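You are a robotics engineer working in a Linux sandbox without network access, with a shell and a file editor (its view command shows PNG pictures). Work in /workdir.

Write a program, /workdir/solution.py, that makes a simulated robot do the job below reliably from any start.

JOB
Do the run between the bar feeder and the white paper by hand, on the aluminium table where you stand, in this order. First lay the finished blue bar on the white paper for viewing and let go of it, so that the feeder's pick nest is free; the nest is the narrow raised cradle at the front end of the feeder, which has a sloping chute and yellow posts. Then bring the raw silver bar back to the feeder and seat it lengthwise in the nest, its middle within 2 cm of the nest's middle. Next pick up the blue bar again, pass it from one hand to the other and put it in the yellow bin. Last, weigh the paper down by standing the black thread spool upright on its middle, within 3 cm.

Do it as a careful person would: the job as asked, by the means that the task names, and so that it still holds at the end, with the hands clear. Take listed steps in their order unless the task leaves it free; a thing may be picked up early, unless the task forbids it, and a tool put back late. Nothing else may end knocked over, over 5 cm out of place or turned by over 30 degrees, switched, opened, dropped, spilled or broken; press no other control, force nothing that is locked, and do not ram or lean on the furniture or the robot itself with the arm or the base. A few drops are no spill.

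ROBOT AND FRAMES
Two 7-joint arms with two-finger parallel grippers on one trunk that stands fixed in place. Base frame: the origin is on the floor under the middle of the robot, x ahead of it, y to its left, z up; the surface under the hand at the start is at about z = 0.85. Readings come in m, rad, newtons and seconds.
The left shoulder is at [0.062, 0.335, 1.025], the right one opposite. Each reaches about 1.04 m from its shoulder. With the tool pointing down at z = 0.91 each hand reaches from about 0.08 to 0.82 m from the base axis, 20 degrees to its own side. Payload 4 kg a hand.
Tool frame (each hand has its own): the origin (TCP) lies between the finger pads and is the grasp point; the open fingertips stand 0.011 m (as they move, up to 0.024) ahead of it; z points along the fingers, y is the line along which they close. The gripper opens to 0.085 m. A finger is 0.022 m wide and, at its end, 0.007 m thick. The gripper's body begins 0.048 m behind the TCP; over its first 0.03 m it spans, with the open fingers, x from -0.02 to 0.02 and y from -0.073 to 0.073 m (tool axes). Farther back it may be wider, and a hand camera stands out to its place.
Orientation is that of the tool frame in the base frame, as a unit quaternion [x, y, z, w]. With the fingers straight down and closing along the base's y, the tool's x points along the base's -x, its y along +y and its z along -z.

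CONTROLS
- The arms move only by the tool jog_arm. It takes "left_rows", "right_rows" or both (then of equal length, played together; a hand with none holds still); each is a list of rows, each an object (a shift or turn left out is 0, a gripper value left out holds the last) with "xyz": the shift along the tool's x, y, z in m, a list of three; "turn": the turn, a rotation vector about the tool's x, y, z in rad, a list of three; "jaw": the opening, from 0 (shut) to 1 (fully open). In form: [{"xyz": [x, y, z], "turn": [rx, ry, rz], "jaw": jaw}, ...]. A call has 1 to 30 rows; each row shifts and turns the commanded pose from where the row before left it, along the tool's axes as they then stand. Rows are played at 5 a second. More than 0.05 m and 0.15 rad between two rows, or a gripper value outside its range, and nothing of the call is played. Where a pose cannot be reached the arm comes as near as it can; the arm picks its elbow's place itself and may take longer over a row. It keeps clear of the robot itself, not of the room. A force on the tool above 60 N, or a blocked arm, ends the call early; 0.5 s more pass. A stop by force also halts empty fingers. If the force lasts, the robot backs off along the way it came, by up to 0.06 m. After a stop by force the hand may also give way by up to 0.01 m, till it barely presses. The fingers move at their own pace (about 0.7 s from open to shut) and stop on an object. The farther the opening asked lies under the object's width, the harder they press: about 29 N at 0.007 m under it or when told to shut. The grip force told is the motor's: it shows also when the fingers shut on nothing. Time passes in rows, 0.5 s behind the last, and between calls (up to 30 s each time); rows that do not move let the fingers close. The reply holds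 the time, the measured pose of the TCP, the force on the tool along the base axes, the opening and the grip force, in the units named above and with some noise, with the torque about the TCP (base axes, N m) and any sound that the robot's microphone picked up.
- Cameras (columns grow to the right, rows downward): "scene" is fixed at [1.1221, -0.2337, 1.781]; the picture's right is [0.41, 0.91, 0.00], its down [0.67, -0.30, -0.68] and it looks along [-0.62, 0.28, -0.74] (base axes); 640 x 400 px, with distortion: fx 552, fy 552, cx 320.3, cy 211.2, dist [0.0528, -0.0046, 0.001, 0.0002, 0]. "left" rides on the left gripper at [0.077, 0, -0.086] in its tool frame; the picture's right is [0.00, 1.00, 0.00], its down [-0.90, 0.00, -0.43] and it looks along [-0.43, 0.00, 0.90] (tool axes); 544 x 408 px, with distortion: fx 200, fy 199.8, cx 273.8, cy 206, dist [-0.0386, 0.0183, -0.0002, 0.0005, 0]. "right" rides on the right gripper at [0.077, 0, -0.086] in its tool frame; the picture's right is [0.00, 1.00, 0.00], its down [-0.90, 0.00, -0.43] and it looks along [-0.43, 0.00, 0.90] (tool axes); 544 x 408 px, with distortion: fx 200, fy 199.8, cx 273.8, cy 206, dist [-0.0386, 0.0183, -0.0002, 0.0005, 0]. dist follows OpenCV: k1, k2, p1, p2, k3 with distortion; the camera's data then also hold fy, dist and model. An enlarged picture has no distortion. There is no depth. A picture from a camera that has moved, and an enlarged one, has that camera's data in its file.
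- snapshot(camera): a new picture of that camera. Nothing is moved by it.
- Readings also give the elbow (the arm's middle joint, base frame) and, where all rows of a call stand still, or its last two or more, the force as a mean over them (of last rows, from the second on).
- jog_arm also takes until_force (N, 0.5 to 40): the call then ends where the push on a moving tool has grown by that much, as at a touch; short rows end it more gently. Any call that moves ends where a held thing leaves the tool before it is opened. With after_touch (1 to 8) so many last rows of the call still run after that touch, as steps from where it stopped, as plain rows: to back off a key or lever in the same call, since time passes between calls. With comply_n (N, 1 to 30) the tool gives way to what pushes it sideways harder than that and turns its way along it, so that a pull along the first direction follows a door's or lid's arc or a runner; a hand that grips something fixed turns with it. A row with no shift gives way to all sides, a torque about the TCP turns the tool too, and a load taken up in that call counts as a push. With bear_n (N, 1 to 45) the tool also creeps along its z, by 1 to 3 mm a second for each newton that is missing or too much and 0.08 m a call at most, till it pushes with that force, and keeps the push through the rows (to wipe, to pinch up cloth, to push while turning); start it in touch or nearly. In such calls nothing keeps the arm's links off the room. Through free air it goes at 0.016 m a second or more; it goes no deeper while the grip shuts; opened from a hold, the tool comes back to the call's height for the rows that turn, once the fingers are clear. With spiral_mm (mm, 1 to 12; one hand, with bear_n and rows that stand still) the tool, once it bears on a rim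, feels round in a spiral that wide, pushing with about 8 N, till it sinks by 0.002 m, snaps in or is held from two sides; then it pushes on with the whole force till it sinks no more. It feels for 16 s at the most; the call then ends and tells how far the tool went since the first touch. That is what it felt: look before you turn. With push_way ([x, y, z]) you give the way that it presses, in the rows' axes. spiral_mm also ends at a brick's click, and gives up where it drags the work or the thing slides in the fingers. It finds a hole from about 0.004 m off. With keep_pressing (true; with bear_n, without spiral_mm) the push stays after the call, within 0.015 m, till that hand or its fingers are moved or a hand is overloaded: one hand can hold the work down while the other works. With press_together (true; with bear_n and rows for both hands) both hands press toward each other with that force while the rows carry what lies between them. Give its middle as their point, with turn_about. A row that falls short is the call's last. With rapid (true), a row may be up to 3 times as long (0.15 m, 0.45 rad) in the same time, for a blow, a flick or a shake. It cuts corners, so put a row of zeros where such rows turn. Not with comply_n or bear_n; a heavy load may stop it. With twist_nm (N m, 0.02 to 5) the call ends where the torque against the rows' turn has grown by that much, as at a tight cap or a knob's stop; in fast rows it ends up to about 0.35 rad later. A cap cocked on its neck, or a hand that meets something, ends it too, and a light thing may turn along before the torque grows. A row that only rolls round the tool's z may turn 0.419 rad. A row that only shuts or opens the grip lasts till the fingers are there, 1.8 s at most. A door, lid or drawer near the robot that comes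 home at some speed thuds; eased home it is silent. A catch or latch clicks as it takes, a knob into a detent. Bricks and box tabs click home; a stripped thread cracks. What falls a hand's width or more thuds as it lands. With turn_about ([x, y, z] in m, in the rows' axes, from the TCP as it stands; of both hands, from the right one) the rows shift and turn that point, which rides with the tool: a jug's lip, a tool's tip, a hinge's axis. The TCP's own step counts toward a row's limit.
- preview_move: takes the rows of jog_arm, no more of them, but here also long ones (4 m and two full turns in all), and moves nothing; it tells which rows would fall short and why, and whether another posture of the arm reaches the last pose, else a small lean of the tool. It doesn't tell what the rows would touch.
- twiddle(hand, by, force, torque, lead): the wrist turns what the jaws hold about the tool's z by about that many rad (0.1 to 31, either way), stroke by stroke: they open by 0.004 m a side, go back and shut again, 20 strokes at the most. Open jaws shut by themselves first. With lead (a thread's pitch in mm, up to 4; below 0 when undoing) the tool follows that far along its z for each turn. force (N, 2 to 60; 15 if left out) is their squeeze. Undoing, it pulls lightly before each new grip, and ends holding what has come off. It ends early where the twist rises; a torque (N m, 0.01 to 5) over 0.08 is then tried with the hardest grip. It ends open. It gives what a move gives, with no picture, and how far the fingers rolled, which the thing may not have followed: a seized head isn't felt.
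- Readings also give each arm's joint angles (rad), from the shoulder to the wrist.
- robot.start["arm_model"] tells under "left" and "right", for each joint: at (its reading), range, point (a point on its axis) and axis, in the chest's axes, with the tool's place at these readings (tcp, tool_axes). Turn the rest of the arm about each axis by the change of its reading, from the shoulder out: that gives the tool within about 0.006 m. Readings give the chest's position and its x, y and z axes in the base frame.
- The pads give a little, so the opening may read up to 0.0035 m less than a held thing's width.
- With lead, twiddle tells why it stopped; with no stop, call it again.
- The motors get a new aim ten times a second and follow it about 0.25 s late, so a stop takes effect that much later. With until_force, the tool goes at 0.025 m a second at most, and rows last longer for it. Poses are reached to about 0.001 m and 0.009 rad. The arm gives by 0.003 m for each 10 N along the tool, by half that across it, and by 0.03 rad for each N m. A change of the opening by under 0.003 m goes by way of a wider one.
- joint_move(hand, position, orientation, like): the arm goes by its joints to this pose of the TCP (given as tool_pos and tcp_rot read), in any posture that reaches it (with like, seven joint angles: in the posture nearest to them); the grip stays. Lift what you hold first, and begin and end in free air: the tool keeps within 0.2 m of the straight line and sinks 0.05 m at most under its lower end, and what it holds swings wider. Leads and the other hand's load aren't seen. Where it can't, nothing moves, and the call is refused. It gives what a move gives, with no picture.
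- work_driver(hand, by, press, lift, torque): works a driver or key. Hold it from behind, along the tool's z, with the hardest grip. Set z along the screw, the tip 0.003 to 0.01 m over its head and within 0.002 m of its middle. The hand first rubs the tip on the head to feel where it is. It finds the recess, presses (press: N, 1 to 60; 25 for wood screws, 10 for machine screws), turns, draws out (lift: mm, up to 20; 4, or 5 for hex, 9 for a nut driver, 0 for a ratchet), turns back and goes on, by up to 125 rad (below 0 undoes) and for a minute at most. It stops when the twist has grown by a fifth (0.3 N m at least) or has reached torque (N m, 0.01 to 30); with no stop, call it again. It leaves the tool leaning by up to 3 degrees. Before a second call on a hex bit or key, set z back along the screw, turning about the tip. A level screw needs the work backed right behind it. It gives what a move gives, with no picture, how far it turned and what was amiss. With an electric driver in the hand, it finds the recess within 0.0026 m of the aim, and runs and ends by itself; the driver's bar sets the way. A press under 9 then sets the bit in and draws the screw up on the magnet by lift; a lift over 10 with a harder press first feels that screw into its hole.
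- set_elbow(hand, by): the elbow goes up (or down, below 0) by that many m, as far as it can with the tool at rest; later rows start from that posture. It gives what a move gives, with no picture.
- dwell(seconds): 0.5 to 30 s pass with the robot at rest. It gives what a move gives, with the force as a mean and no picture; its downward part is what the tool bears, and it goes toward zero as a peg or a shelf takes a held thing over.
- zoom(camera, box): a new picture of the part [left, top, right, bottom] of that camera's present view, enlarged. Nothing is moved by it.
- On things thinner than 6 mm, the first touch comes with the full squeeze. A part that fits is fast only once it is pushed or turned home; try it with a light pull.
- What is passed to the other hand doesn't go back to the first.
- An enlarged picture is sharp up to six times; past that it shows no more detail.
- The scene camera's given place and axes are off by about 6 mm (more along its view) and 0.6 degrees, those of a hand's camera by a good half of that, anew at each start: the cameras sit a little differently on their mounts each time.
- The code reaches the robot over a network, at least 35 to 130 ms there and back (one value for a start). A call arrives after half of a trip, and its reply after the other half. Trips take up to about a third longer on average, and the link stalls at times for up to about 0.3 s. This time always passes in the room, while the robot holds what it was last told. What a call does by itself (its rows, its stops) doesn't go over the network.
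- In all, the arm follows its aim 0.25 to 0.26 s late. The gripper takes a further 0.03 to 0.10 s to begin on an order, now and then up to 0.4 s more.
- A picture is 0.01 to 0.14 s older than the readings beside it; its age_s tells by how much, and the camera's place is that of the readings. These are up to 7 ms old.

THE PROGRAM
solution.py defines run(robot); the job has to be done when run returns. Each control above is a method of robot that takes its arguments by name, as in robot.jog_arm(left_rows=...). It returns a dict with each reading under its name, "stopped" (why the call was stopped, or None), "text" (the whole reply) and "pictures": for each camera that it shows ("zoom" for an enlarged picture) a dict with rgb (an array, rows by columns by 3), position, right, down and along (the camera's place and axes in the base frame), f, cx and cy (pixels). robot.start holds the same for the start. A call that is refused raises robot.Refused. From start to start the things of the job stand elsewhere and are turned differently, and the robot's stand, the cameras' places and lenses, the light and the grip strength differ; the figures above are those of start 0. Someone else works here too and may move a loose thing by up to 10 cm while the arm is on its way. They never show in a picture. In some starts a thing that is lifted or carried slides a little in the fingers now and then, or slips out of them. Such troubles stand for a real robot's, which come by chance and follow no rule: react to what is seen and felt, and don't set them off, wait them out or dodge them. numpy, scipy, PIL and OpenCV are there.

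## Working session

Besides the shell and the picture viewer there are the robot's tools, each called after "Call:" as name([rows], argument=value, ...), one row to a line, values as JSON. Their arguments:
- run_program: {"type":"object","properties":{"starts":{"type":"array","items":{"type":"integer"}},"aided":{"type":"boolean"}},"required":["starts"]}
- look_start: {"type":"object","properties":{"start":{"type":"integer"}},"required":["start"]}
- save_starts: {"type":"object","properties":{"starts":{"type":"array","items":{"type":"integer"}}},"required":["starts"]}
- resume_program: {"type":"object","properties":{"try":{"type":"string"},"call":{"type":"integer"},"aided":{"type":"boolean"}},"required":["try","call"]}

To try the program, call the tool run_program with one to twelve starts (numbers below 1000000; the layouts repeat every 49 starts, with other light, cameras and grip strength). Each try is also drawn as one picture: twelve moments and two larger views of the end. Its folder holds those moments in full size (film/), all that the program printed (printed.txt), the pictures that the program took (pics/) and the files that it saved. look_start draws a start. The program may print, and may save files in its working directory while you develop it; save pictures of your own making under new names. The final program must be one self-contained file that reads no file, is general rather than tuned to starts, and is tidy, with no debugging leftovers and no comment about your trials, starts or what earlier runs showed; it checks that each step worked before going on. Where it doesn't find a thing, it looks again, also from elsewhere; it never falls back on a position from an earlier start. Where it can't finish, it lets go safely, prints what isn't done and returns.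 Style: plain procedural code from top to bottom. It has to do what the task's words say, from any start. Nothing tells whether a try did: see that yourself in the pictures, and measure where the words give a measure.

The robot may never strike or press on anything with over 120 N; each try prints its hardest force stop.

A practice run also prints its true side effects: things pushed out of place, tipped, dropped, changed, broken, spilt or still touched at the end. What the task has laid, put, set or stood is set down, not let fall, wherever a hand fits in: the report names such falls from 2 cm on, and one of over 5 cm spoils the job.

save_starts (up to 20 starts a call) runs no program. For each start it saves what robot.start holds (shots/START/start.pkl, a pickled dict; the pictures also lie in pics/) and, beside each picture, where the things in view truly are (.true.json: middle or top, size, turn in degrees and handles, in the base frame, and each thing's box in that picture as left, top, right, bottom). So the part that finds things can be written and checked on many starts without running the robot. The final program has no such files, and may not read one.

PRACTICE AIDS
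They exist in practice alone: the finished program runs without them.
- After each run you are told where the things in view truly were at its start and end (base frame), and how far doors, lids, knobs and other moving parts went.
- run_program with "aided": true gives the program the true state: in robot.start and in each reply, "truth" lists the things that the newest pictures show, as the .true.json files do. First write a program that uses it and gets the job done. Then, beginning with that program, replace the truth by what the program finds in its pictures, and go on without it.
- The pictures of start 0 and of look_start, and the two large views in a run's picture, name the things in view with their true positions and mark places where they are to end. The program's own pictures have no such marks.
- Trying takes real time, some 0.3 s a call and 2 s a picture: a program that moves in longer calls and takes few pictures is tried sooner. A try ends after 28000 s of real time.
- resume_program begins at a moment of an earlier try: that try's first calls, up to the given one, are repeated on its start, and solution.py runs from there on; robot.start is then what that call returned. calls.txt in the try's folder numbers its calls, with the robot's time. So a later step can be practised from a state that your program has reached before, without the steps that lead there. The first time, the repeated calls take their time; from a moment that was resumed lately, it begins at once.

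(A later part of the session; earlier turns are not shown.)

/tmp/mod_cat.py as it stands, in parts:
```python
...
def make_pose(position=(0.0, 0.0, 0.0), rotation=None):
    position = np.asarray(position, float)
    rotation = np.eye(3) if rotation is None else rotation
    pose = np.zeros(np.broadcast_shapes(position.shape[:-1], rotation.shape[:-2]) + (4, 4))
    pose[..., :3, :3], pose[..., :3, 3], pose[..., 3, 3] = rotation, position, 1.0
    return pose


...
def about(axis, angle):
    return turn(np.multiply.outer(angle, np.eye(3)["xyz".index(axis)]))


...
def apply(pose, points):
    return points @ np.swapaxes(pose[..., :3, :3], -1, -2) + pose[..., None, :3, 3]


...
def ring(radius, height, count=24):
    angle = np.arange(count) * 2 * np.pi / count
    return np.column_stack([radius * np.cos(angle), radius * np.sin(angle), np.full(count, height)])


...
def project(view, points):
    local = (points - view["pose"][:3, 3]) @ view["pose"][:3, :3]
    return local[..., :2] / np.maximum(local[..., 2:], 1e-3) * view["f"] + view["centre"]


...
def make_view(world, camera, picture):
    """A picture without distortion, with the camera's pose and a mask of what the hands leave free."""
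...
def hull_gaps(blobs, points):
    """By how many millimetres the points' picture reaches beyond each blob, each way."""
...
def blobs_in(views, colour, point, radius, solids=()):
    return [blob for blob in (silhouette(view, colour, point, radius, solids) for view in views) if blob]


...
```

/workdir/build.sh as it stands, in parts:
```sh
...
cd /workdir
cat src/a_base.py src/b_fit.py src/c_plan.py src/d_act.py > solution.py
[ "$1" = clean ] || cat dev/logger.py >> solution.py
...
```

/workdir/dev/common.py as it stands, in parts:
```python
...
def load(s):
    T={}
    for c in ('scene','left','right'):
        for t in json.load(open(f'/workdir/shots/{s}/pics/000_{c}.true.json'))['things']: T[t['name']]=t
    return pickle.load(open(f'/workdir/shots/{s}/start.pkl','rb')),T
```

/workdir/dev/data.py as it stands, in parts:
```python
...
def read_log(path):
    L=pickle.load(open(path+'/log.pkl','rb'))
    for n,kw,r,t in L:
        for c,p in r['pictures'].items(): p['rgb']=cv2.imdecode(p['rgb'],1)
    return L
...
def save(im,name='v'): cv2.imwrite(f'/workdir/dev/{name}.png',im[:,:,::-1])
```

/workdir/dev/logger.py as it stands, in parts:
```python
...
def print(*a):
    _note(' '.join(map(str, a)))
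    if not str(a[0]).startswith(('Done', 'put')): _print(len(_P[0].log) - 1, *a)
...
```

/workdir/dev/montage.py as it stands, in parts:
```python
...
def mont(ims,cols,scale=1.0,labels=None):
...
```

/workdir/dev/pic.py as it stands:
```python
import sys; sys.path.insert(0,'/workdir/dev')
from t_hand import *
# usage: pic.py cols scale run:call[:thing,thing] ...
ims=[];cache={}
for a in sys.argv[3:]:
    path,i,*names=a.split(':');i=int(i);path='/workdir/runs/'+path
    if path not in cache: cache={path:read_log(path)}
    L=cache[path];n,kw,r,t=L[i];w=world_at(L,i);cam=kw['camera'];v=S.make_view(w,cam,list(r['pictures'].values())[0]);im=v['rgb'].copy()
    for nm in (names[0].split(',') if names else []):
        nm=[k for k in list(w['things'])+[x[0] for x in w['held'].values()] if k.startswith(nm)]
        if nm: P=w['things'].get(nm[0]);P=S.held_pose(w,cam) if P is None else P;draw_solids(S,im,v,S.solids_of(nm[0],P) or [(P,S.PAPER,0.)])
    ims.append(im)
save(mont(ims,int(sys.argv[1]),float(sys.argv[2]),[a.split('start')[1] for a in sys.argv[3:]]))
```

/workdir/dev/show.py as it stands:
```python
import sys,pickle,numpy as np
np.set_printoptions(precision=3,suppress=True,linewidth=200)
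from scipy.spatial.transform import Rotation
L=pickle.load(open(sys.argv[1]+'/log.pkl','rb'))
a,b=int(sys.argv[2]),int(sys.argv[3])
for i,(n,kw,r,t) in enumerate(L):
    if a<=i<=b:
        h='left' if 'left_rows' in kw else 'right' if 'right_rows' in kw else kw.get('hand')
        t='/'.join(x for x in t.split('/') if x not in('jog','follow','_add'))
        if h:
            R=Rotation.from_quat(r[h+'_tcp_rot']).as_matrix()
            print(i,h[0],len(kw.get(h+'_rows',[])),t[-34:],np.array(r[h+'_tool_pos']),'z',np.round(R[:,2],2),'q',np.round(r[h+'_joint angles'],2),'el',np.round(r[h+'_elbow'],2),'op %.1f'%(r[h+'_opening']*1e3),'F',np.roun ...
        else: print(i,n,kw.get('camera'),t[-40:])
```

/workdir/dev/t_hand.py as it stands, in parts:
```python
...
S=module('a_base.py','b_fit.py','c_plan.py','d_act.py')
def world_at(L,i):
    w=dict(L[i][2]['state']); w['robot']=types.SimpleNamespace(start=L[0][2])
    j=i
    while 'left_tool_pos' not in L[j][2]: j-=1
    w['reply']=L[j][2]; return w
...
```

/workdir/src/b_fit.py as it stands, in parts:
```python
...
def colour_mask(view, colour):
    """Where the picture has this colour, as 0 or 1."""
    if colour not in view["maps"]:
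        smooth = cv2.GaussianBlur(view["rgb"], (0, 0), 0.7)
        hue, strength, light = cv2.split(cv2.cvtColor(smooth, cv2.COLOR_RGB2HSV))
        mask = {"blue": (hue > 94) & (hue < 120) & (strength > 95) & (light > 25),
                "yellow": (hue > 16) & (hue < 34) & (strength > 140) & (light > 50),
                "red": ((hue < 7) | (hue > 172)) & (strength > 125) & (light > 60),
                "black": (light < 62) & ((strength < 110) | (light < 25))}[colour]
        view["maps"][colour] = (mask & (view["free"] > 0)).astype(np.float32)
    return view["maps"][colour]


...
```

```bash
cd /workdir/dev && sed -i "s#L=pickle.load(open(sys.argv\[1\]+'/log.pkl','rb'))#L=pickle.load(open('/workdir/runs/'+sys.argv[1]+'/log.pkl','rb'))#; s#'q',np.round(r\[h+'_joint angles'\],2),'el',np.round(r\[h+'_elbow'\],2),#*(('q',np.round(r[h+'_joint angles'],2),'el',np.round(r[h+'_elbow'],2)) if len(sys.argv)>4 else ()),#" show.py; python3 show.py 009_start6 91 115 | cut -c1-200; echo; python3 show.py 009_start32 58 68 | cut -c1-200; echo; python3 show.py 009_start13 157 170; cat t_hand.py data.py | head -70
```

```text
91 zoom left _raw_bar/bring/put/check_grip/close_view
92 l 2 seat_raw_bar/bring/put/travel [0.756 0.196 0.98 ] z [ 0.28  0.65 -0.7 ] op 25.1 F [ 0. -0. -2.] 
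93 zoom left _raw_bar/bring/put/check_grip/close_view
94 l 2 seat_raw_bar/bring/put/travel [0.758 0.197 0.977] z [ 0.25  0.66 -0.7 ] op 25.1 F [-1. -0. -1.] 
95 l 2 seat_raw_bar/bring/put/travel [0.758 0.196 0.979] z [ 0.26  0.67 -0.69] op 25.1 F [-0.  0. -2.] 
96 l 2 seat_raw_bar/bring/put/travel [0.757 0.197 0.978] z [ 0.26  0.67 -0.69] op 25.1 F [ 1. -1. -2.] 
97 l 16 seat_raw_bar/bring/put/creep [0.758 0.21  0.963] z [ 0.26  0.67 -0.7 ] op 25.1 F [-0. -0. -1.] STOP
98 l 7 t_raw_bar/bring/put/withdraw/creep [0.757 0.196 0.978] z [ 0.25  0.67 -0.7 ] op 25.1 F [-1.  0. -2.] 
99 l 2 seat_raw_bar/bring/put/travel [0.754 0.197 0.978] z [ 0.26  0.67 -0.7 ] op 25.1 F [ 0.  0. -1.] 
100 zoom left _raw_bar/bring/put/check_grip/close_view
101 l 2 seat_raw_bar/bring/put/travel [0.753 0.196 0.979] z [ 0.27  0.66 -0.7 ] op 25.1 F [-0.  1. -2.] 
102 l 16 seat_raw_bar/bring/put/creep [0.752 0.21  0.962] z [ 0.28  0.66 -0.7 ] op 25.1 F [-0. -0. -2.] STOP
103 l 7 t_raw_bar/bring/put/withdraw/creep [0.753 0.195 0.979] z [ 0.27  0.66 -0.7 ] op 25.1 F [ 2.  1. -2.] 
104 l 2 seat_raw_bar/bring/put/travel [0.757 0.196 0.979] z [ 0.27  0.66 -0.7 ] op 25.1 F [ 0.  0. -1.] 
105 zoom left _raw_bar/bring/put/check_grip/close_view
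106 l 2 seat_raw_bar/bring/put/travel [0.757 0.196 0.98 ] z [ 0.27  0.66 -0.7 ] op 25.1 F [-0.  0. -1.] 
107 l 2 seat_raw_bar/bring/put/travel [0.757 0.196 0.979] z [ 0.27  0.66 -0.7 ] op 25.1 F [ 0.  0. -2.] 
108 l 16 seat_raw_bar/bring/put/creep [0.757 0.21  0.961] z [ 0.28  0.66 -0.7 ] op 25.1 F [ 0. -0.  0.] STOP
109 l 7 t_raw_bar/bring/put/withdraw/creep [0.757 0.196 0.979] z [ 0.27  0.66 -0.7 ] op 25.1 F [-0.  0. -1.] 
110 l 2 seat_raw_bar/bring/put/travel [0.757 0.196 0.98 ] z [ 0.27  0.65 -0.71] op 25.1 F [ 0.  0. -1.] 
111 zoom left _raw_bar/bring/put/check_grip/close_view
112 l 2 seat_raw_bar/bring/put/travel [0.757 0.196 0.979] z [ 0.26  0.66 -0.71] op 25.1 F [ 0. -0. -1.] 
113 l 16 seat_raw_bar/bring/put/creep [0.757 0.22  0.947] z [ 0.26  0.66 -0.7 ] op 25.1 F [-0. -0. -1.] 
114 l 25 seat_raw_bar/bring/put/creep [0.757 0.222 0.944] z [ 0.27  0.66 -0.7 ] op 25.1 F [ 0. -2. -1.] STOP
115 l 2 w_bar/bring/put/let_go/set_opening [0.757 0.222 0.944] z [ 0.27  0.66 -0.7 ] op 40.5 F [ 1. -0. -1.] 

58 l 10 seat_raw_bar/bring/pick/travel [0.394 0.044 0.933] z [ 0.25  0.   -0.97] op 52.3 F [ 0. -0. -1.] 
59 l 2 seat_raw_bar/bring/pick/travel [0.396 0.044 0.932] z [ 0.26  0.   -0.97] op 52.3 F [ 0. -0. -1.] 
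60 zoom left eat_raw_bar/bring/pick/glance/close_view
61 l 2 seat_raw_bar/bring/pick/travel [0.395 0.045 0.933] z [ 0.26  0.   -0.97] op 52.3 F [-1.  0.  0.] 
62 l 15 seat_raw_bar/bring/pick/creep [0.395 0.044 0.882] z [ 0.26  0.   -0.97] op 52.3 F [ 0.  0. -0.] 
63 l 2 eat_raw_bar/bring/pick/set_opening [0.395 0.044 0.882] z [ 0.26  0.   -0.97] op 0.0 F [-0.  0.  0.] 
64 l 2 eat_raw_bar/bring/pick/set_opening [0.395 0.044 0.882] z [ 0.26  0.   -0.97] op 52.1 F [ 0.  0. -0.] 
65 l 13 _raw_bar/bring/pick/withdraw/creep [0.395 0.045 0.932] z [ 0.26  0.   -0.97] op 52.1 F [-0.  0. -1.] 
66 l 5 t_raw_bar/bring/pick/locate/travel [ 0.352 -0.023  0.984] z [ 0.22  0.26 -0.94] op 52.1 F [0. 0. 0.] 
67 zoom left eat_raw_bar/bring/pick/locate/close_view
68 l 7 t_raw_bar/bring/pick/locate/travel [0.297 0.051 0.981] z [ 0.33 -0.06 -0.94] op 52.1 F [ 0. -0. -0.] 

157 zoom left ol_on_paper/bring/pick/glance/close_view
158 l 2 d_spool_on_paper/bring/pick/travel [0.487 0.46  0.983] z [-0.07  0.25 -0.97] op 85.0 F [ 0. -0. -0.] 
159 l 21 nd_spool_on_paper/bring/pick/creep [0.487 0.461 0.907] z [-0.07  0.24 -0.97] op 85.0 F [ 0. -0.  0.] 
160 l 2 ol_on_paper/bring/pick/set_opening [0.487 0.461 0.907] z [-0.06  0.24 -0.97] op 68.7 F [ 0. -1.  0.] 
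161 l 12 nd_spool_on_paper/bring/pick/creep [0.488 0.461 0.953] z [-0.06  0.24 -0.97] op 68.7 F [-0.  0. -2.] 
162 l 28 nd_spool_on_paper/bring/put/travel [ 0.669 -0.1    0.948] z [ 0.19 -0.17 -0.97] op 68.7 F [-1.  0. -3.] 
163 l 2 nd_spool_on_paper/bring/put/travel [ 0.667 -0.097  0.951] z [ 0.19 -0.16 -0.97] op 68.7 F [-0.  0. -2.] 
164 l 2 nd_spool_on_paper/bring/put/travel [ 0.667 -0.098  0.952] z [ 0.19 -0.17 -0.97] op 68.7 F [-1. -0. -1.] 
165 l 2 nd_spool_on_paper/bring/put/travel [ 0.667 -0.099  0.952] z [ 0.2  -0.17 -0.97] op 68.7 F [ 0. -0. -2.] 
166 l 16 and_spool_on_paper/bring/put/creep [ 0.665 -0.099  0.915] z [ 0.2  -0.17 -0.97] op 68.7 F [-0.  0. -2.] 
167 l 28 and_spool_on_paper/bring/put/creep [ 0.666 -0.099  0.907] z [ 0.2  -0.17 -0.97] op 68.7 F [ 1.  0. -1.] STOP
168 l 2 paper/bring/put/let_go/set_opening [ 0.666 -0.098  0.907] z [ 0.2  -0.17 -0.97] op 85.3 F [ 0. -0. -0.] 
169 l 17 er/bring/put/let_go/withdraw/creep [ 0.665 -0.098  0.982] z [ 0.2  -0.17 -0.97] op 85.3 F [-0.  1.  0.] 
170 zoom left pool_on_paper/where_on/glance/close_view
import sys; sys.path.insert(0,'dev')
from data import *
S=module('a_base.py','b_fit.py','c_plan.py','d_act.py')
def world_at(L,i):
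    w=dict(L[i][2]['state']); w['robot']=types.SimpleNamespace(start=L[0][2])
    j=i
    while 'left_tool_pos' not in L[j][2]: j-=1
    w['reply']=L[j][2]; return w
if __name__=='__main__':
    L=read_log(sys.argv[1]); ims=[]
    for i in eval(sys.argv[2]):
        n,kw,r,t=L[i]; w=world_at(L,i); h=kw['camera']
        v=S.make_view(w,h,r['pictures']['zoom']); name=w['held'][h][0]; g=S.held_pose(w,h)
        p=S.measure_in_hand(w,name,v,g)
        im=v['rgb'].copy(); im[v['free']==0]=im[v['free']==0]*0.6+np.array([60,0,0])
        draw_solids(S,im,v,S.solids_of(name,g),(255,255,0)); draw_solids(S,im,v,S.solids_of(name,p))
        ims.append(im)
    n=len(ims); ims+= [ims[0]*0]*(-n%3)
    save(np.vstack([np.hstack(ims[k:k+3]) for k in range(0,len(ims),3)]))
import pickle,cv2,numpy as np,types,sys,glob,importlib.util
sys.path.insert(0,'/workdir/dev')
from montage import mont
def module(*parts):
    src=''.join(open(f'/workdir/src/{p}').read() for p in parts)
    open('/tmp/mod_cat.py','w').write(src)
    m=types.ModuleType('m');exec(compile(src,'/tmp/mod_cat.py','exec'),m.__dict__);return m
def read_log(path):
    L=pickle.load(open(path+'/log.pkl','rb'))
    for n,kw,r,t in L:
        for c,p in r['pictures'].items(): p['rgb']=cv2.imdecode(p['rgb'],1)
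    return L
def views(S,path,fix=None):
    L=read_log(path); w=S.new_world(types.SimpleNamespace(start=L[0][2])); out=[];T={}
    if fix: fix(w)
    for n,kw,r,t in L:
        if 'left_tool_pos' in r: w['reply']=r
        for x in r.get('truth',[]): T[x['name']]=x
        for c,p in r['pictures'].items():
            cam=kw.get('camera',c); v=S.make_view(w,cam,p); v['tag']=t or 'start'; v['truth']=dict(T); v['reply']=w['reply']; out.append(v)
    for v in out:
        for k,x in T.items(): v['truth'].setdefault(k,x)
    return w,out
def true_pose(S,T,name):
    key={'blue bar':'finished anodised bar','raw bar':'raw aluminium bar','black spool':'thread spool','white spool':'part-used thread spool','bin':'done bin','feeder':'bar feeder','paper':'sheet of paper'}[name]
    t=T.get(key)
    if t is None: return None
    c=np.array(t.get('centre',t.get('top')),float)
    if name=='feeder': return S.make_pose(c+[-0.207,-0.095,-0.055])
    if name=='paper':
        k=np.array(t['corners']);d=k[0]-k[3];return S.flat_pose(*c,np.arctan2(d[1],d[0]))
    if name=='bin': return S.flat_pose(c[0],c[1],0.85,np.radians(t['yaw']-90))
    if 'spool' in name: return S.make_pose(c)
    return S.flat_pose(*c,np.radians(t['yaw']+90))
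def draw_solids(S,im,v,solids,col=(0,255,0)):
    import itertools
    for pose,half,r in solids:
        if half.max()>0.4: continue
        C=S.apply(pose,S.corners(half+[r,r,0]))
        for i,j in itertools.combinations(range(8),2):
            if bin(i^j).count('1')==1:
                P=np.linspace(C[i],C[j],40);vis=~S.hidden(v['pose'][:3,3],P,solids)&(((P-v['pose'][:3,3])@v['pose'][:3,2])>0.02)
                uv=S.project(v,P)
                for a in range(39):
                    if vis[a] and vis[a+1] and np.abs(uv[a:a+2]).max()<3000: cv2.line(im,tuple((uv[a]*16).astype(int)),tuple((uv[a+1]*16).astype(int)),col,1,cv2.LINE_AA,4)
    return im
def save(im,name='v'): cv2.imwrite(f'/workdir/dev/{name}.png',im[:,:,::-1])
```

```bash
cd /workdir/dev && OMP_NUM_THREADS=1 python3 pic.py 3 0.8 009_start6:93:raw,feeder 009_start6:100:raw 009_start6:111:raw 009_start32:60:raw 009_start13:157:black 009_start13:170:black
```

```text
(no output)
```

View /workdir/dev/v.png

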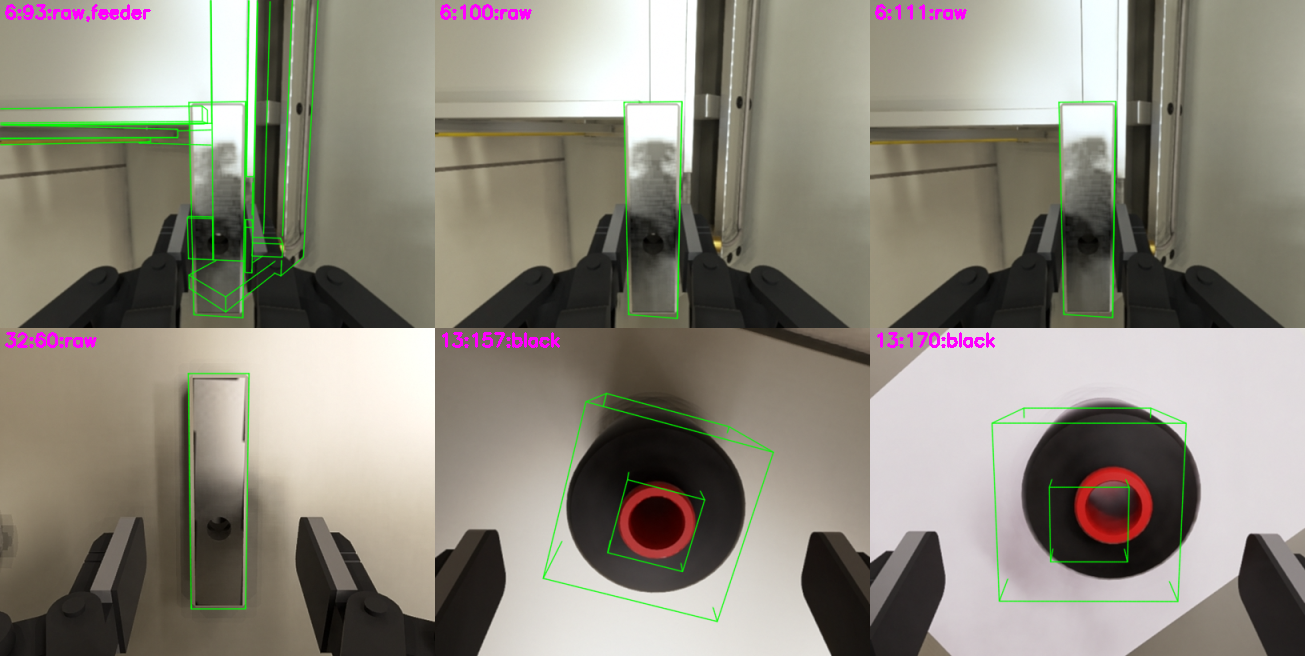

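```bash
cd /workdir/dev && python3 show.py 009_start16 171 198 | cut -c1-130; OMP_NUM_THREADS=1 python3 - <<'E'
from t_hand import *
L=read_log('/workdir/runs/009_start16')
ims=[];lab=[]
for i in range(175,198):
    n,kw,r,t=L[i]
    if r['pictures']:
        w=world_at(L,i);v=S.make_view(w,kw['camera'],list(r['pictures'].values())[0]);im=v['rgb'].copy()
        ims.append(cv2.resize(im,(544,408)));lab.append(str(i))
save(mont(ims[:9],3,0.85,lab[:9]))
print([t for t in L[-1][2].get('truth',[]) if 'spool' in t['name']],[t for i in range(176,198) for t in L[i][2].get('truth',[]) if t['name']=='thread spool'][:2])
E
```

```text
171 l 21 nd_spool_on_paper/bring/pick/creep [0.442 0.332 0.908] z [ 0.07  0.25 -0.97] op 85.2 F [1. 1. 0.] 
172 l 2 ol_on_paper/bring/pick/set_opening [0.442 0.332 0.908] z [ 0.07  0.25 -0.97] op 68.5 F [0. 1. 0.] 
173 l 11 nd_spool_on_paper/bring/pick/creep [0.442 0.334 0.953] z [ 0.07  0.25 -0.96] op 68.5 F [-0.  0. -2.] 
174 l 23 nd_spool_on_paper/bring/put/travel [0.574 0.079 0.951] z [ 0.14  0.01 -0.99] op 0.0 F [-1. -0.  0.] STOP
175 l 14 spool_on_paper/bring/locate/travel [ 0.634 -0.072  1.102] z [ 0.28 -0.2  -0.94] op 0.0 F [-0.  0. -0.] 
176 zoom left d_spool_on_paper/bring/locate/close_view
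177 l 11 _on_paper/bring/pick/locate/travel [0.476 0.177 1.05 ] z [ 0.28 -0.42 -0.87] op 0.0 F [1. 1. 0.] 
178 zoom left ol_on_paper/bring/pick/locate/close_view
179 snapshot scene ing/pick/locate/places_to_look/wide_view
180 snapshot left ing/pick/locate/places_to_look/wide_view
181 l 18 ok/look_round/go_to_lookout/travel [0.48  0.201 1.2  ] z [ 0.42  0.   -0.91] op 0.0 F [ 1. -0. -2.] 
182 snapshot left cate/places_to_look/look_round/wide_view
183 l 7 ok/look_round/go_to_lookout/travel [0.661 0.259 1.2  ] z [ 0.64 -0.   -0.77] op 0.0 F [ 0. -0. -0.] 
184 snapshot left cate/places_to_look/look_round/wide_view
185 l 10 ok/look_round/go_to_lookout/travel [0.399 0.36  1.2  ] z [ 0.18  0.   -0.98] op 0.0 F [0. 0. 1.] 
186 snapshot left cate/places_to_look/look_round/wide_view
187 l 14 ok/look_round/go_to_lookout/travel [0.72  0.019 1.2  ] z [ 0.64  0.   -0.77] op 0.0 F [-0.  0.  0.] 
188 snapshot left cate/places_to_look/look_round/wide_view
189 l 13 /locate/places_to_look/park/travel [0.421 0.32  1.177] z [ 0.26 -0.   -0.97] op 0.0 F [-1.  0. -1.] 
190 r 4 ok/look_round/go_to_lookout/travel [ 0.48  -0.3    1.201] z [ 0.42  0.   -0.91] op 40.3 F [-0. -0. -0.] 
191 snapshot right cate/places_to_look/look_round/wide_view
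192 r 8 ok/look_round/go_to_lookout/travel [ 0.68  -0.25   1.199] z [ 0.57 -0.   -0.82] op 40.0 F [-0.  0.  1.] 
193 snapshot right cate/places_to_look/look_round/wide_view
194 r 11 ok/look_round/go_to_lookout/travel [ 0.379 -0.119  1.2  ] z [ 0.18  0.   -0.98] op 40.4 F [ 0.  0. -0.] 
195 snapshot right cate/places_to_look/look_round/wide_view
196 r 13 ok/look_round/go_to_lookout/travel [ 0.701 -0.421  1.199] z [ 0.57  0.   -0.82] op 40.4 F [-1. -0.  1.] 
197 snapshot right cate/places_to_look/look_round/wide_view
198 r 10 /locate/places_to_look/park/travel [ 0.419 -0.317  1.18 ] z [ 0.26 -0.   -0.97] op 40.4 F [ 0. -1.  0.] 
[{'name': 'thread spool', 'centre': [0.56, 0.105, 0.885], 'size': [0.071, 0.071, 0.09], 'yaw': 30.0, 'tilt': 90, 'foot_top_z': [0.835, 0.935]}, {'name': 'part-used thread spool', 'centre': [0.375, 0.18, 0.895], 'size': [0.057, 0.057, 0.09], 'yaw': -90.0, 'tilt': 0, 'foot_top_z': [0.85, 0.94]}] [{'name': 'thread spool', 'centre': [0.56, 0.105, 0.885], 'size': [0.071, 0.071, 0.09], 'yaw': 30.0, 'tilt': 90, 'foot_top_z': [0.835, 0.935]}, {'name': 'thread spool', 'centre': [0.56, 0.105, 0.885], 'size': [0.071, 0.071, 0.09], 'yaw': 30.0, 'tilt': 90, 'foot_top_z': [0.835, 0.935]}]
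```

View /workdir/dev/v.png

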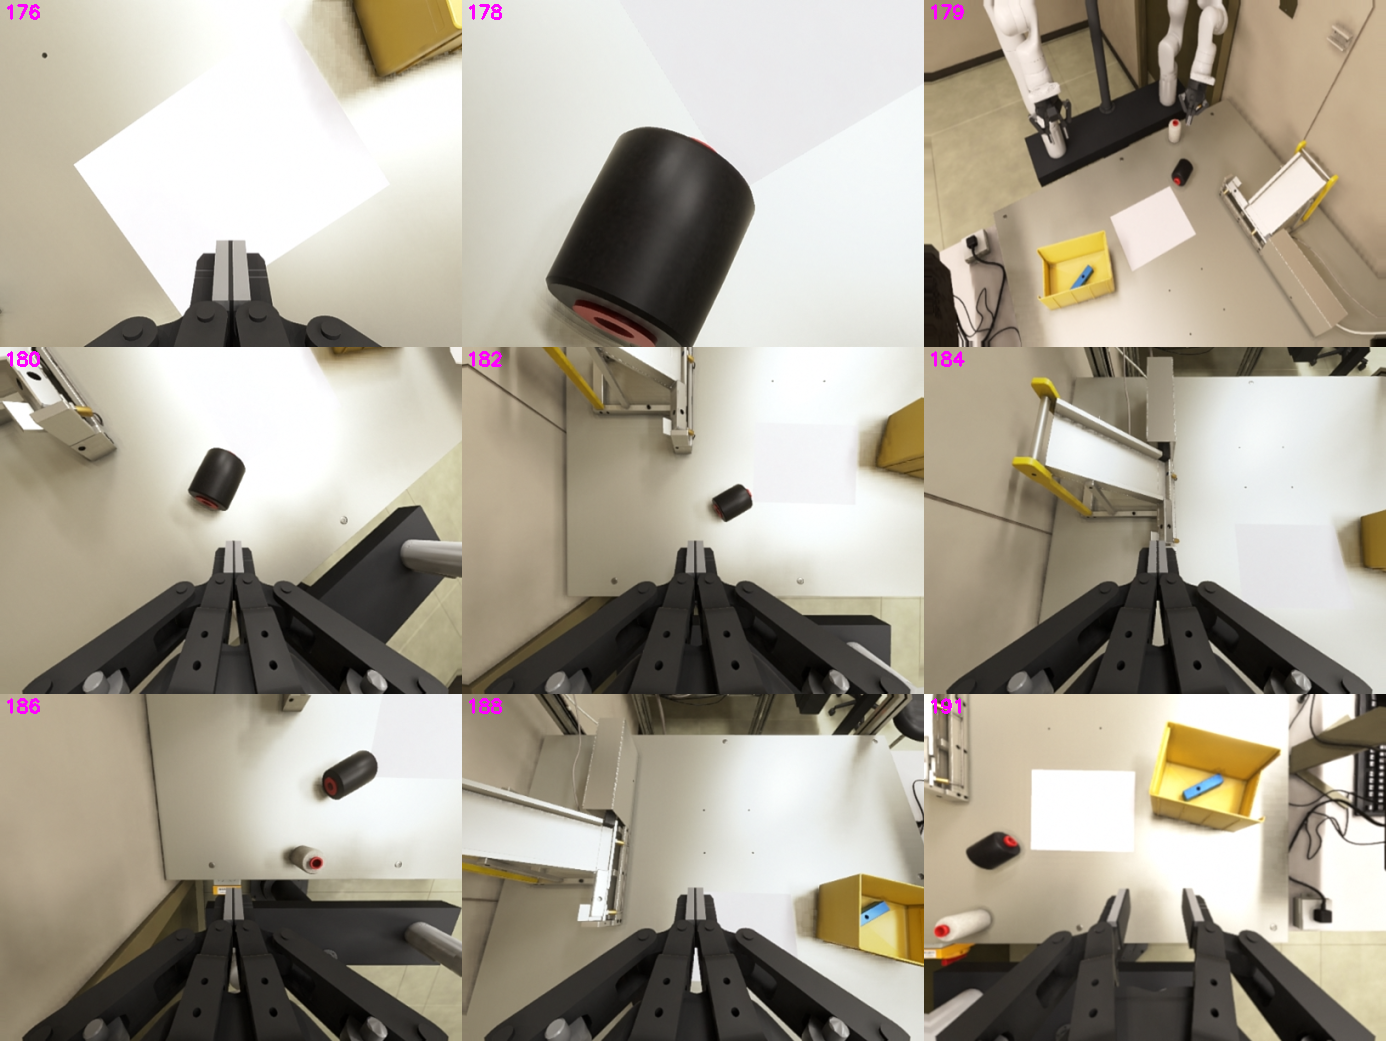

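```bash
cd /workdir/dev && cat > t_lying.py <<'E'
from t_hand import *
from scipy.optimize import least_squares
np.set_printoptions(suppress=True,precision=2)
L=read_log('/workdir/runs/009_start16')
V={}
for i in (178,180,182,186,191,202,226):
    n,kw,r,t=L[i];w=world_at(L,i);V[i]=S.make_view(w,kw['camera'],list(r['pictures'].values())[0])
P=S.make_pose([.56,.105,.8855],S.about('z',np.radians(-60))@S.about('y',np.pi/2))
blobs=S.blobs_in([V[i] for i in (178,180,186,191)],'black',P[:3,3],.05)
def pts(p): return np.vstack([S.ring(r*1e-3,z*1e-3,32) for r,z in ((p[0],p[1]),(35.5,p[2]),(35.5,p[3]),(p[4],p[5]))])
f=lambda p:S.hull_gaps(blobs,S.apply(P@S.make_pose([0,p[6]*1e-3,0],S.about('x',p[7])),pts(p)))
r=least_squares(f,[30,-42,-37,30,28,37,0,0],loss='soft_l1');print(r.x,np.percentile(abs(r.fun),[50,70,90]))
p=r.x;Q=P@S.make_pose([0,p[6]*1e-3,0],S.about('x',p[7]))
ims=[]
for i in (178,180,186,191):
    v=V[i];c=S.project(v,P[:3,3]);h=v['f']*.07/np.linalg.norm(v['pose'][:3,3]-P[:3,3]);k=300/h
    M=np.array([[k,0,300-k*c[0]],[0,k,300-k*c[1]]]);im=cv2.warpAffine(v['rgb'],M,(600,600),flags=cv2.INTER_CUBIC)
    im=(255*(im/255.)**.6).astype(np.uint8)
    for (rr,z),col in [((p[0],p[1]),(0,255,0)),((p[4],p[5]),(0,255,0)),((20,-45),(0,255,255)),((13.6,45),(0,255,255))]:
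        for u in S.project(v,S.apply(Q,S.ring(rr*1e-3,z*1e-3,32))): cv2.circle(im,tuple((M@np.r_[u,1]).astype(int)),1,col,-1)
    ims.append(im)
save(mont(ims,2,.8,['178','180','186','191']))
E
OMP_NUM_THREADS=1 python3 t_lying.py
```

```text
[ 31.49 -40.17 -18.65 -18.52  28.34  31.44  -0.56   0.01] [1.88 3.1  5.55]
```

View /workdir/dev/v.png

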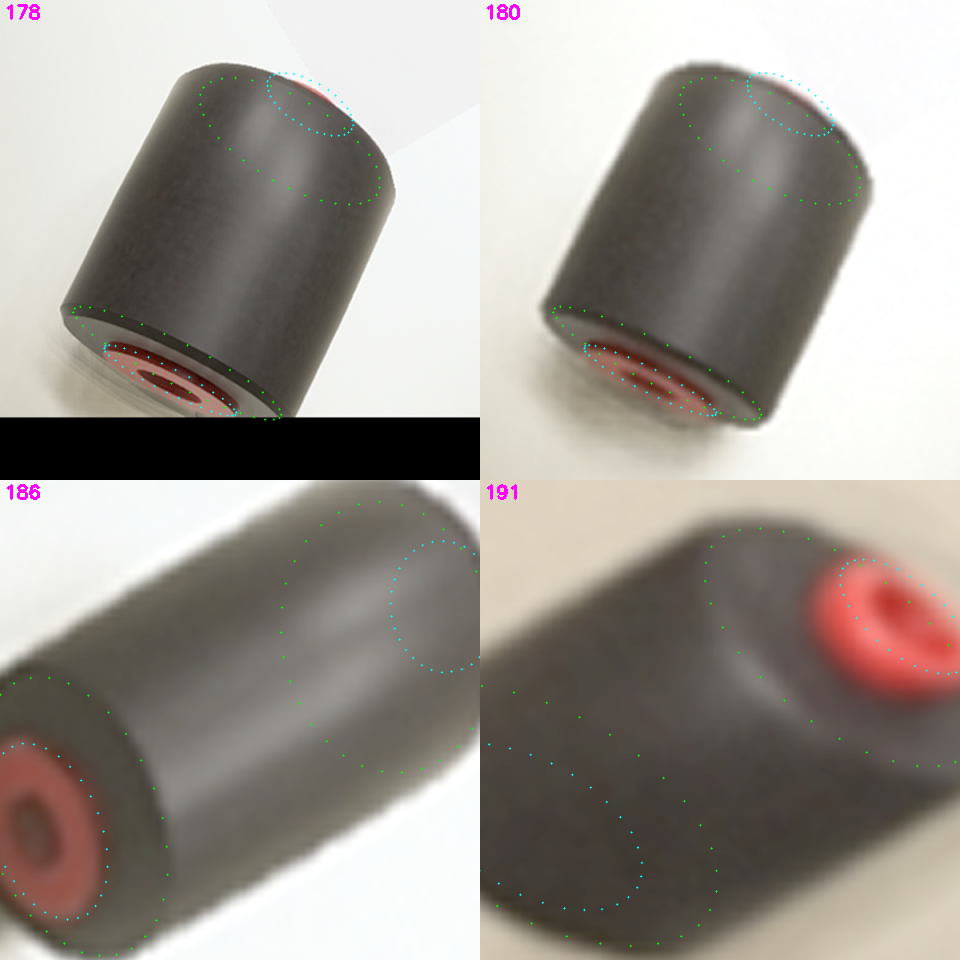

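```bash
cd /workdir && python3 - <<'E'
s=open('src/b_fit.py').read()
s=s.replace('''"black": (light < 62) & ((strength < 110) | (light < 25))}[colour]''','''"black": (light < 0.45 * np.percentile(light, 80)) & ((strength < 110) | (light < 25))}[colour]''')
open('src/b_fit.py','w').write(s)
E
cd dev && cat > t_dark.py <<'E'
from t_hand import *
from scipy.optimize import least_squares
np.set_printoptions(suppress=True,precision=1)
ims=[];lab=[];B=[]
for run in sorted(glob.glob('/workdir/runs/009_*')):
    L=read_log(run);T={}
    done=0
    for i,(n,kw,r,t) in enumerate(L):
        for x in r.get('truth',[]): T[x['name']]=x
        if n=='zoom' and 'stand_spool' in t and 'pick/locate' in t and done<(2 if '16' in run else 1):
            done+=1
            w=world_at(L,i);v=S.make_view(w,kw['camera'],r['pictures']['zoom']);im=v['rgb'].copy()
            m=S.colour_mask(v,'black').astype(np.uint8);im[(m-cv2.erode(m,np.ones((3,3))))>0]=(0,255,0)
            ims.append(im);lab.append(run[-7:])
save(mont(ims,5,.5,lab))
E
OMP_NUM_THREADS=1 python3 t_dark.py
```

```text
(no output)
```

View /workdir/dev/v.png

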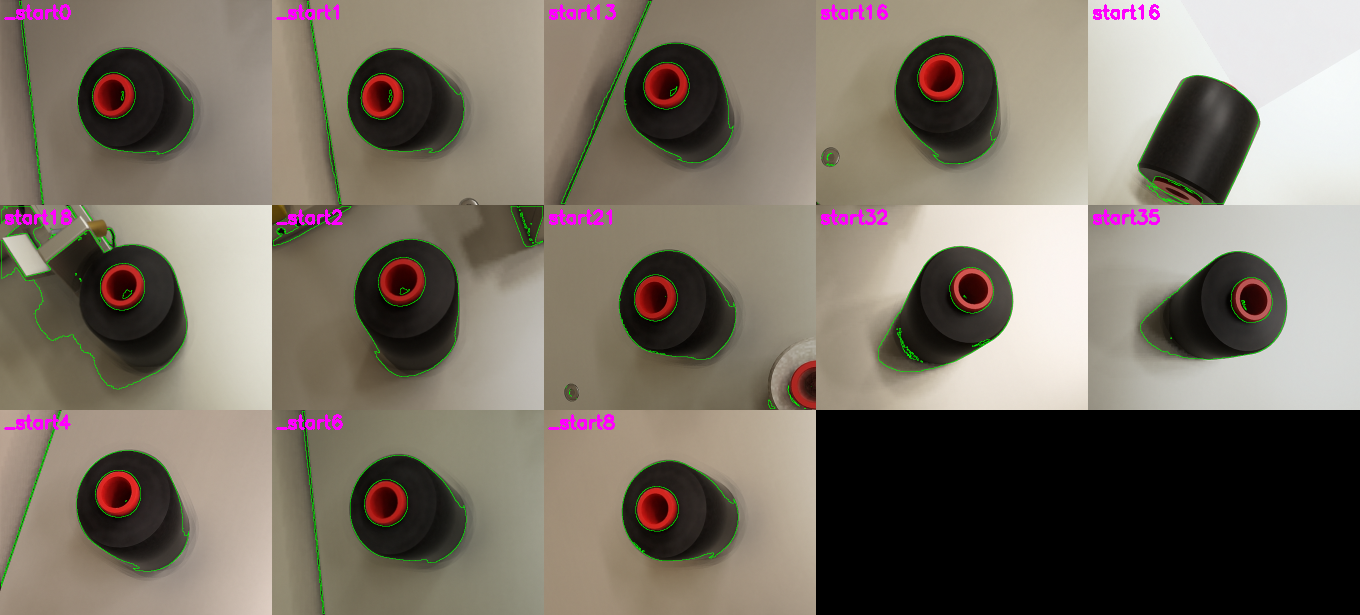

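```bash
cd /workdir/dev && cat > t_moves.py <<'E'
import pickle,glob,sys,numpy as np
np.set_printoptions(suppress=True,precision=3)
for run in sorted(sum([glob.glob('/workdir/runs/%s_*'%a) for a in sys.argv[1:]],[])):
    L=pickle.load(open(run+'/log.pkl','rb'));T={};held={};out=[]
    for i,(n,kw,r,t) in enumerate(L):
        for h,(nm,g) in (r['state'] or {}).get('held',{}).items(): held[nm]=i
        for x in r.get('truth',[]):
            key={'finished anodised bar':'blue bar','raw aluminium bar':'raw bar','thread spool':'black spool'}.get(x['name'],x['name'])
            c=np.array(x.get('centre',x.get('top')))
            if key in T and np.linalg.norm(c-T[key][1])>.008:
                if held.get(key,-1)<T[key][0]-1: out.append('MOVED %s %d..%d by %s in %s'%(key,T[key][0],i,np.round((c-T[key][1])*1e3),t.split('/')[0]))
                elif 'locate' in t and 'where_on' not in t and key not in [v[0] for v in r['state']['held'].values()]: out.append('landed %s %d at %s tilt %s'%(key,i,c,x.get('tilt')))
            T[key]=(i,c)
    print(run[14:],' | '.join(out))
E
python3 t_moves.py 008 009
```

```text
008_start0 
008_start1 
008_start10 MOVED blue bar 35..36 by [  1. -10.   2.] in lay_blue_bar_on_paper
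008_start12 
008_start13 
008_start16 
008_start17 
008_start18 
008_start19 MOVED raw bar 58..59 by [-56.  -5.   0.] in seat_raw_bar
008_start21 
008_start26 
008_start3 
009_start0 MOVED blue bar 37..38 by [-58.  16.   0.] in lay_blue_bar_on_paper | MOVED blue bar 38..39 by [-13.   4.   0.] in lay_blue_bar_on_paper | MOVED blue bar 39..40 by [-15.   4.   0.] in lay_blue_bar_on_paper
009_start1 
009_start13 MOVED raw bar 61..62 by [-24. -48.   0.] in seat_raw_bar
009_start16 
009_start18 
009_start2 
009_start21 
009_start32 MOVED raw bar 61..62 by [ 4. 53.  0.] in seat_raw_bar
009_start35 MOVED blue bar 42..43 by [  1. -10.   2.] in lay_blue_bar_on_paper
009_start4 
009_start6 MOVED black spool 191..192 by [-65.  44.   1.] in stand_spool_on_paper
009_start8 MOVED blue bar 43..44 by [ -1. -10.   2.] in lay_blue_bar_on_paper
```

```bash
cd /workdir/dev && cat > t_slips.py <<'E'
import pickle,glob,sys,numpy as np
np.set_printoptions(suppress=True,precision=3)
KEY={'blue bar':'finished anodised bar','raw bar':'raw aluminium bar','black spool':'thread spool'}
for run in sorted(sum([glob.glob('/workdir/runs/%s_*'%a) for a in sys.argv[1:]],[])):
    ev=[l.split() for l in open(run+'/events.txt') if 'slipped' in l]
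    if not ev: continue
    L=pickle.load(open(run+'/log.pkl','rb'))
    for e in ev:
        i=int(e[0]);nm=' '.join(e[3:5]);h=e[-2];r=L[i][2];nest=r['state']['things']['feeder'][:3,3]
        for j in range(i+1,i+12):
            x=[x for x in L[j][2].get('truth',[]) if x['name']==KEY[nm]]
            if x and L[j][0]=='zoom': break
        print(run[14:],i,nm,L[i][3].split('/')[-5:-3],'tool-nest',np.round((r[h+'_tool_pos']-nest)*1e3),x and ('landed',np.round((x[0]['centre']-nest)*1e3),x[0]['yaw'],x[0].get('tilt')))
E
python3 t_slips.py 008 009; OMP_NUM_THREADS=1 python3 pic.py 3 0.8 009_start4:39:blue 009_start4:49:blue 009_start4:61:blue 009_start4:75:blue 009_start4:87:blue 009_start4:91:blue
```

```text
008_start10 90 blue bar ['pass_blue_bar_to_bin', 'pass_over'] tool-nest [-362. -136.   44.] ('landed', array([-380., -147.,  -64.]), -106.0, 90)
008_start17 64 raw bar ['bring', 'put'] tool-nest [-173.  -44.  161.] ('landed', array([-247.,  -26.,  -64.]), 139.0, 90)
008_start26 82 blue bar ['pass_blue_bar_to_bin', 'pass_over'] tool-nest [-161. -306.  157.] ('landed', array([-125., -337.,  -63.]), 88.0, 0)
008_start26 114 blue bar ['bring', 'put'] tool-nest [-326. -557.  123.] ('landed', array([-352., -396.,  -64.]), -14.0, 180)
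009_start1 45 blue bar ['bring', 'put'] tool-nest [-105. -334.   -5.] ('landed', array([ -87., -294.,  -63.]), 95.0, 180)
009_start1 64 blue bar ['bring', 'put'] tool-nest [ -98. -325.   -1.] ('landed', array([ -95., -320.,  -63.]), 48.0, 180)
009_start1 156 blue bar ['bring', 'put'] tool-nest [-327. -591.   95.] ('landed', array([-344., -414.,  -64.]), -62.0, 0)
009_start13 84 raw bar ['bring', 'put'] tool-nest [-203. -150.   31.] ('landed', array([-333., -242.,  -64.]), -94.0, 0)
009_start16 92 blue bar ['pass_blue_bar_to_bin', 'pass_over'] tool-nest [-210. -236.   44.] ('landed', array([-190., -282.,  -63.]), -180.0, 90)
009_start16 105 blue bar ['bring', 'pick'] tool-nest [-220. -266.   -6.] ('landed', array([-189., -280.,  -63.]), -179.0, 90)
009_start16 121 blue bar ['pass_blue_bar_to_bin', 'pass_over'] tool-nest [-228. -109.  154.] ('landed', array([-187., -129.,  -64.]), 33.0, 90)
009_start16 174 black spool ['bring', 'put'] tool-nest [-186. -158.   25.] ('landed', array([-200., -132.,  -41.]), 30.0, 90)
009_start4 43 blue bar ['bring', 'pick'] tool-nest [ 19. -24.  67.] ('landed', array([ 79., -97., -64.]), -110.0, 0)
009_start4 71 blue bar ['bring', 'put'] tool-nest [ -91. -334.    1.] ('landed', array([ -32., -250.,  -63.]), -97.0, 0)
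009_start4 138 blue bar ['pass_blue_bar_to_bin', 'pass_over'] tool-nest [-207.  -85.   93.] ('landed', array([-163.,  -74.,  -64.]), -122.0, 0)
009_start6 68 raw bar ['bring', 'pick'] tool-nest [-256. -182.    3.] ('landed', array([-250., -152.,  -64.]), -52.0, 90)
009_start6 140 blue bar ['bring', 'put'] tool-nest [-258. -303.  156.] ('landed', array([-308., -216.,  -64.]), -27.0, 180)
009_start6 158 blue bar ['bring', 'put'] tool-nest [-297. -284.  154.] ('landed', array([-316., -237.,  -64.]), -26.0, 180)
```

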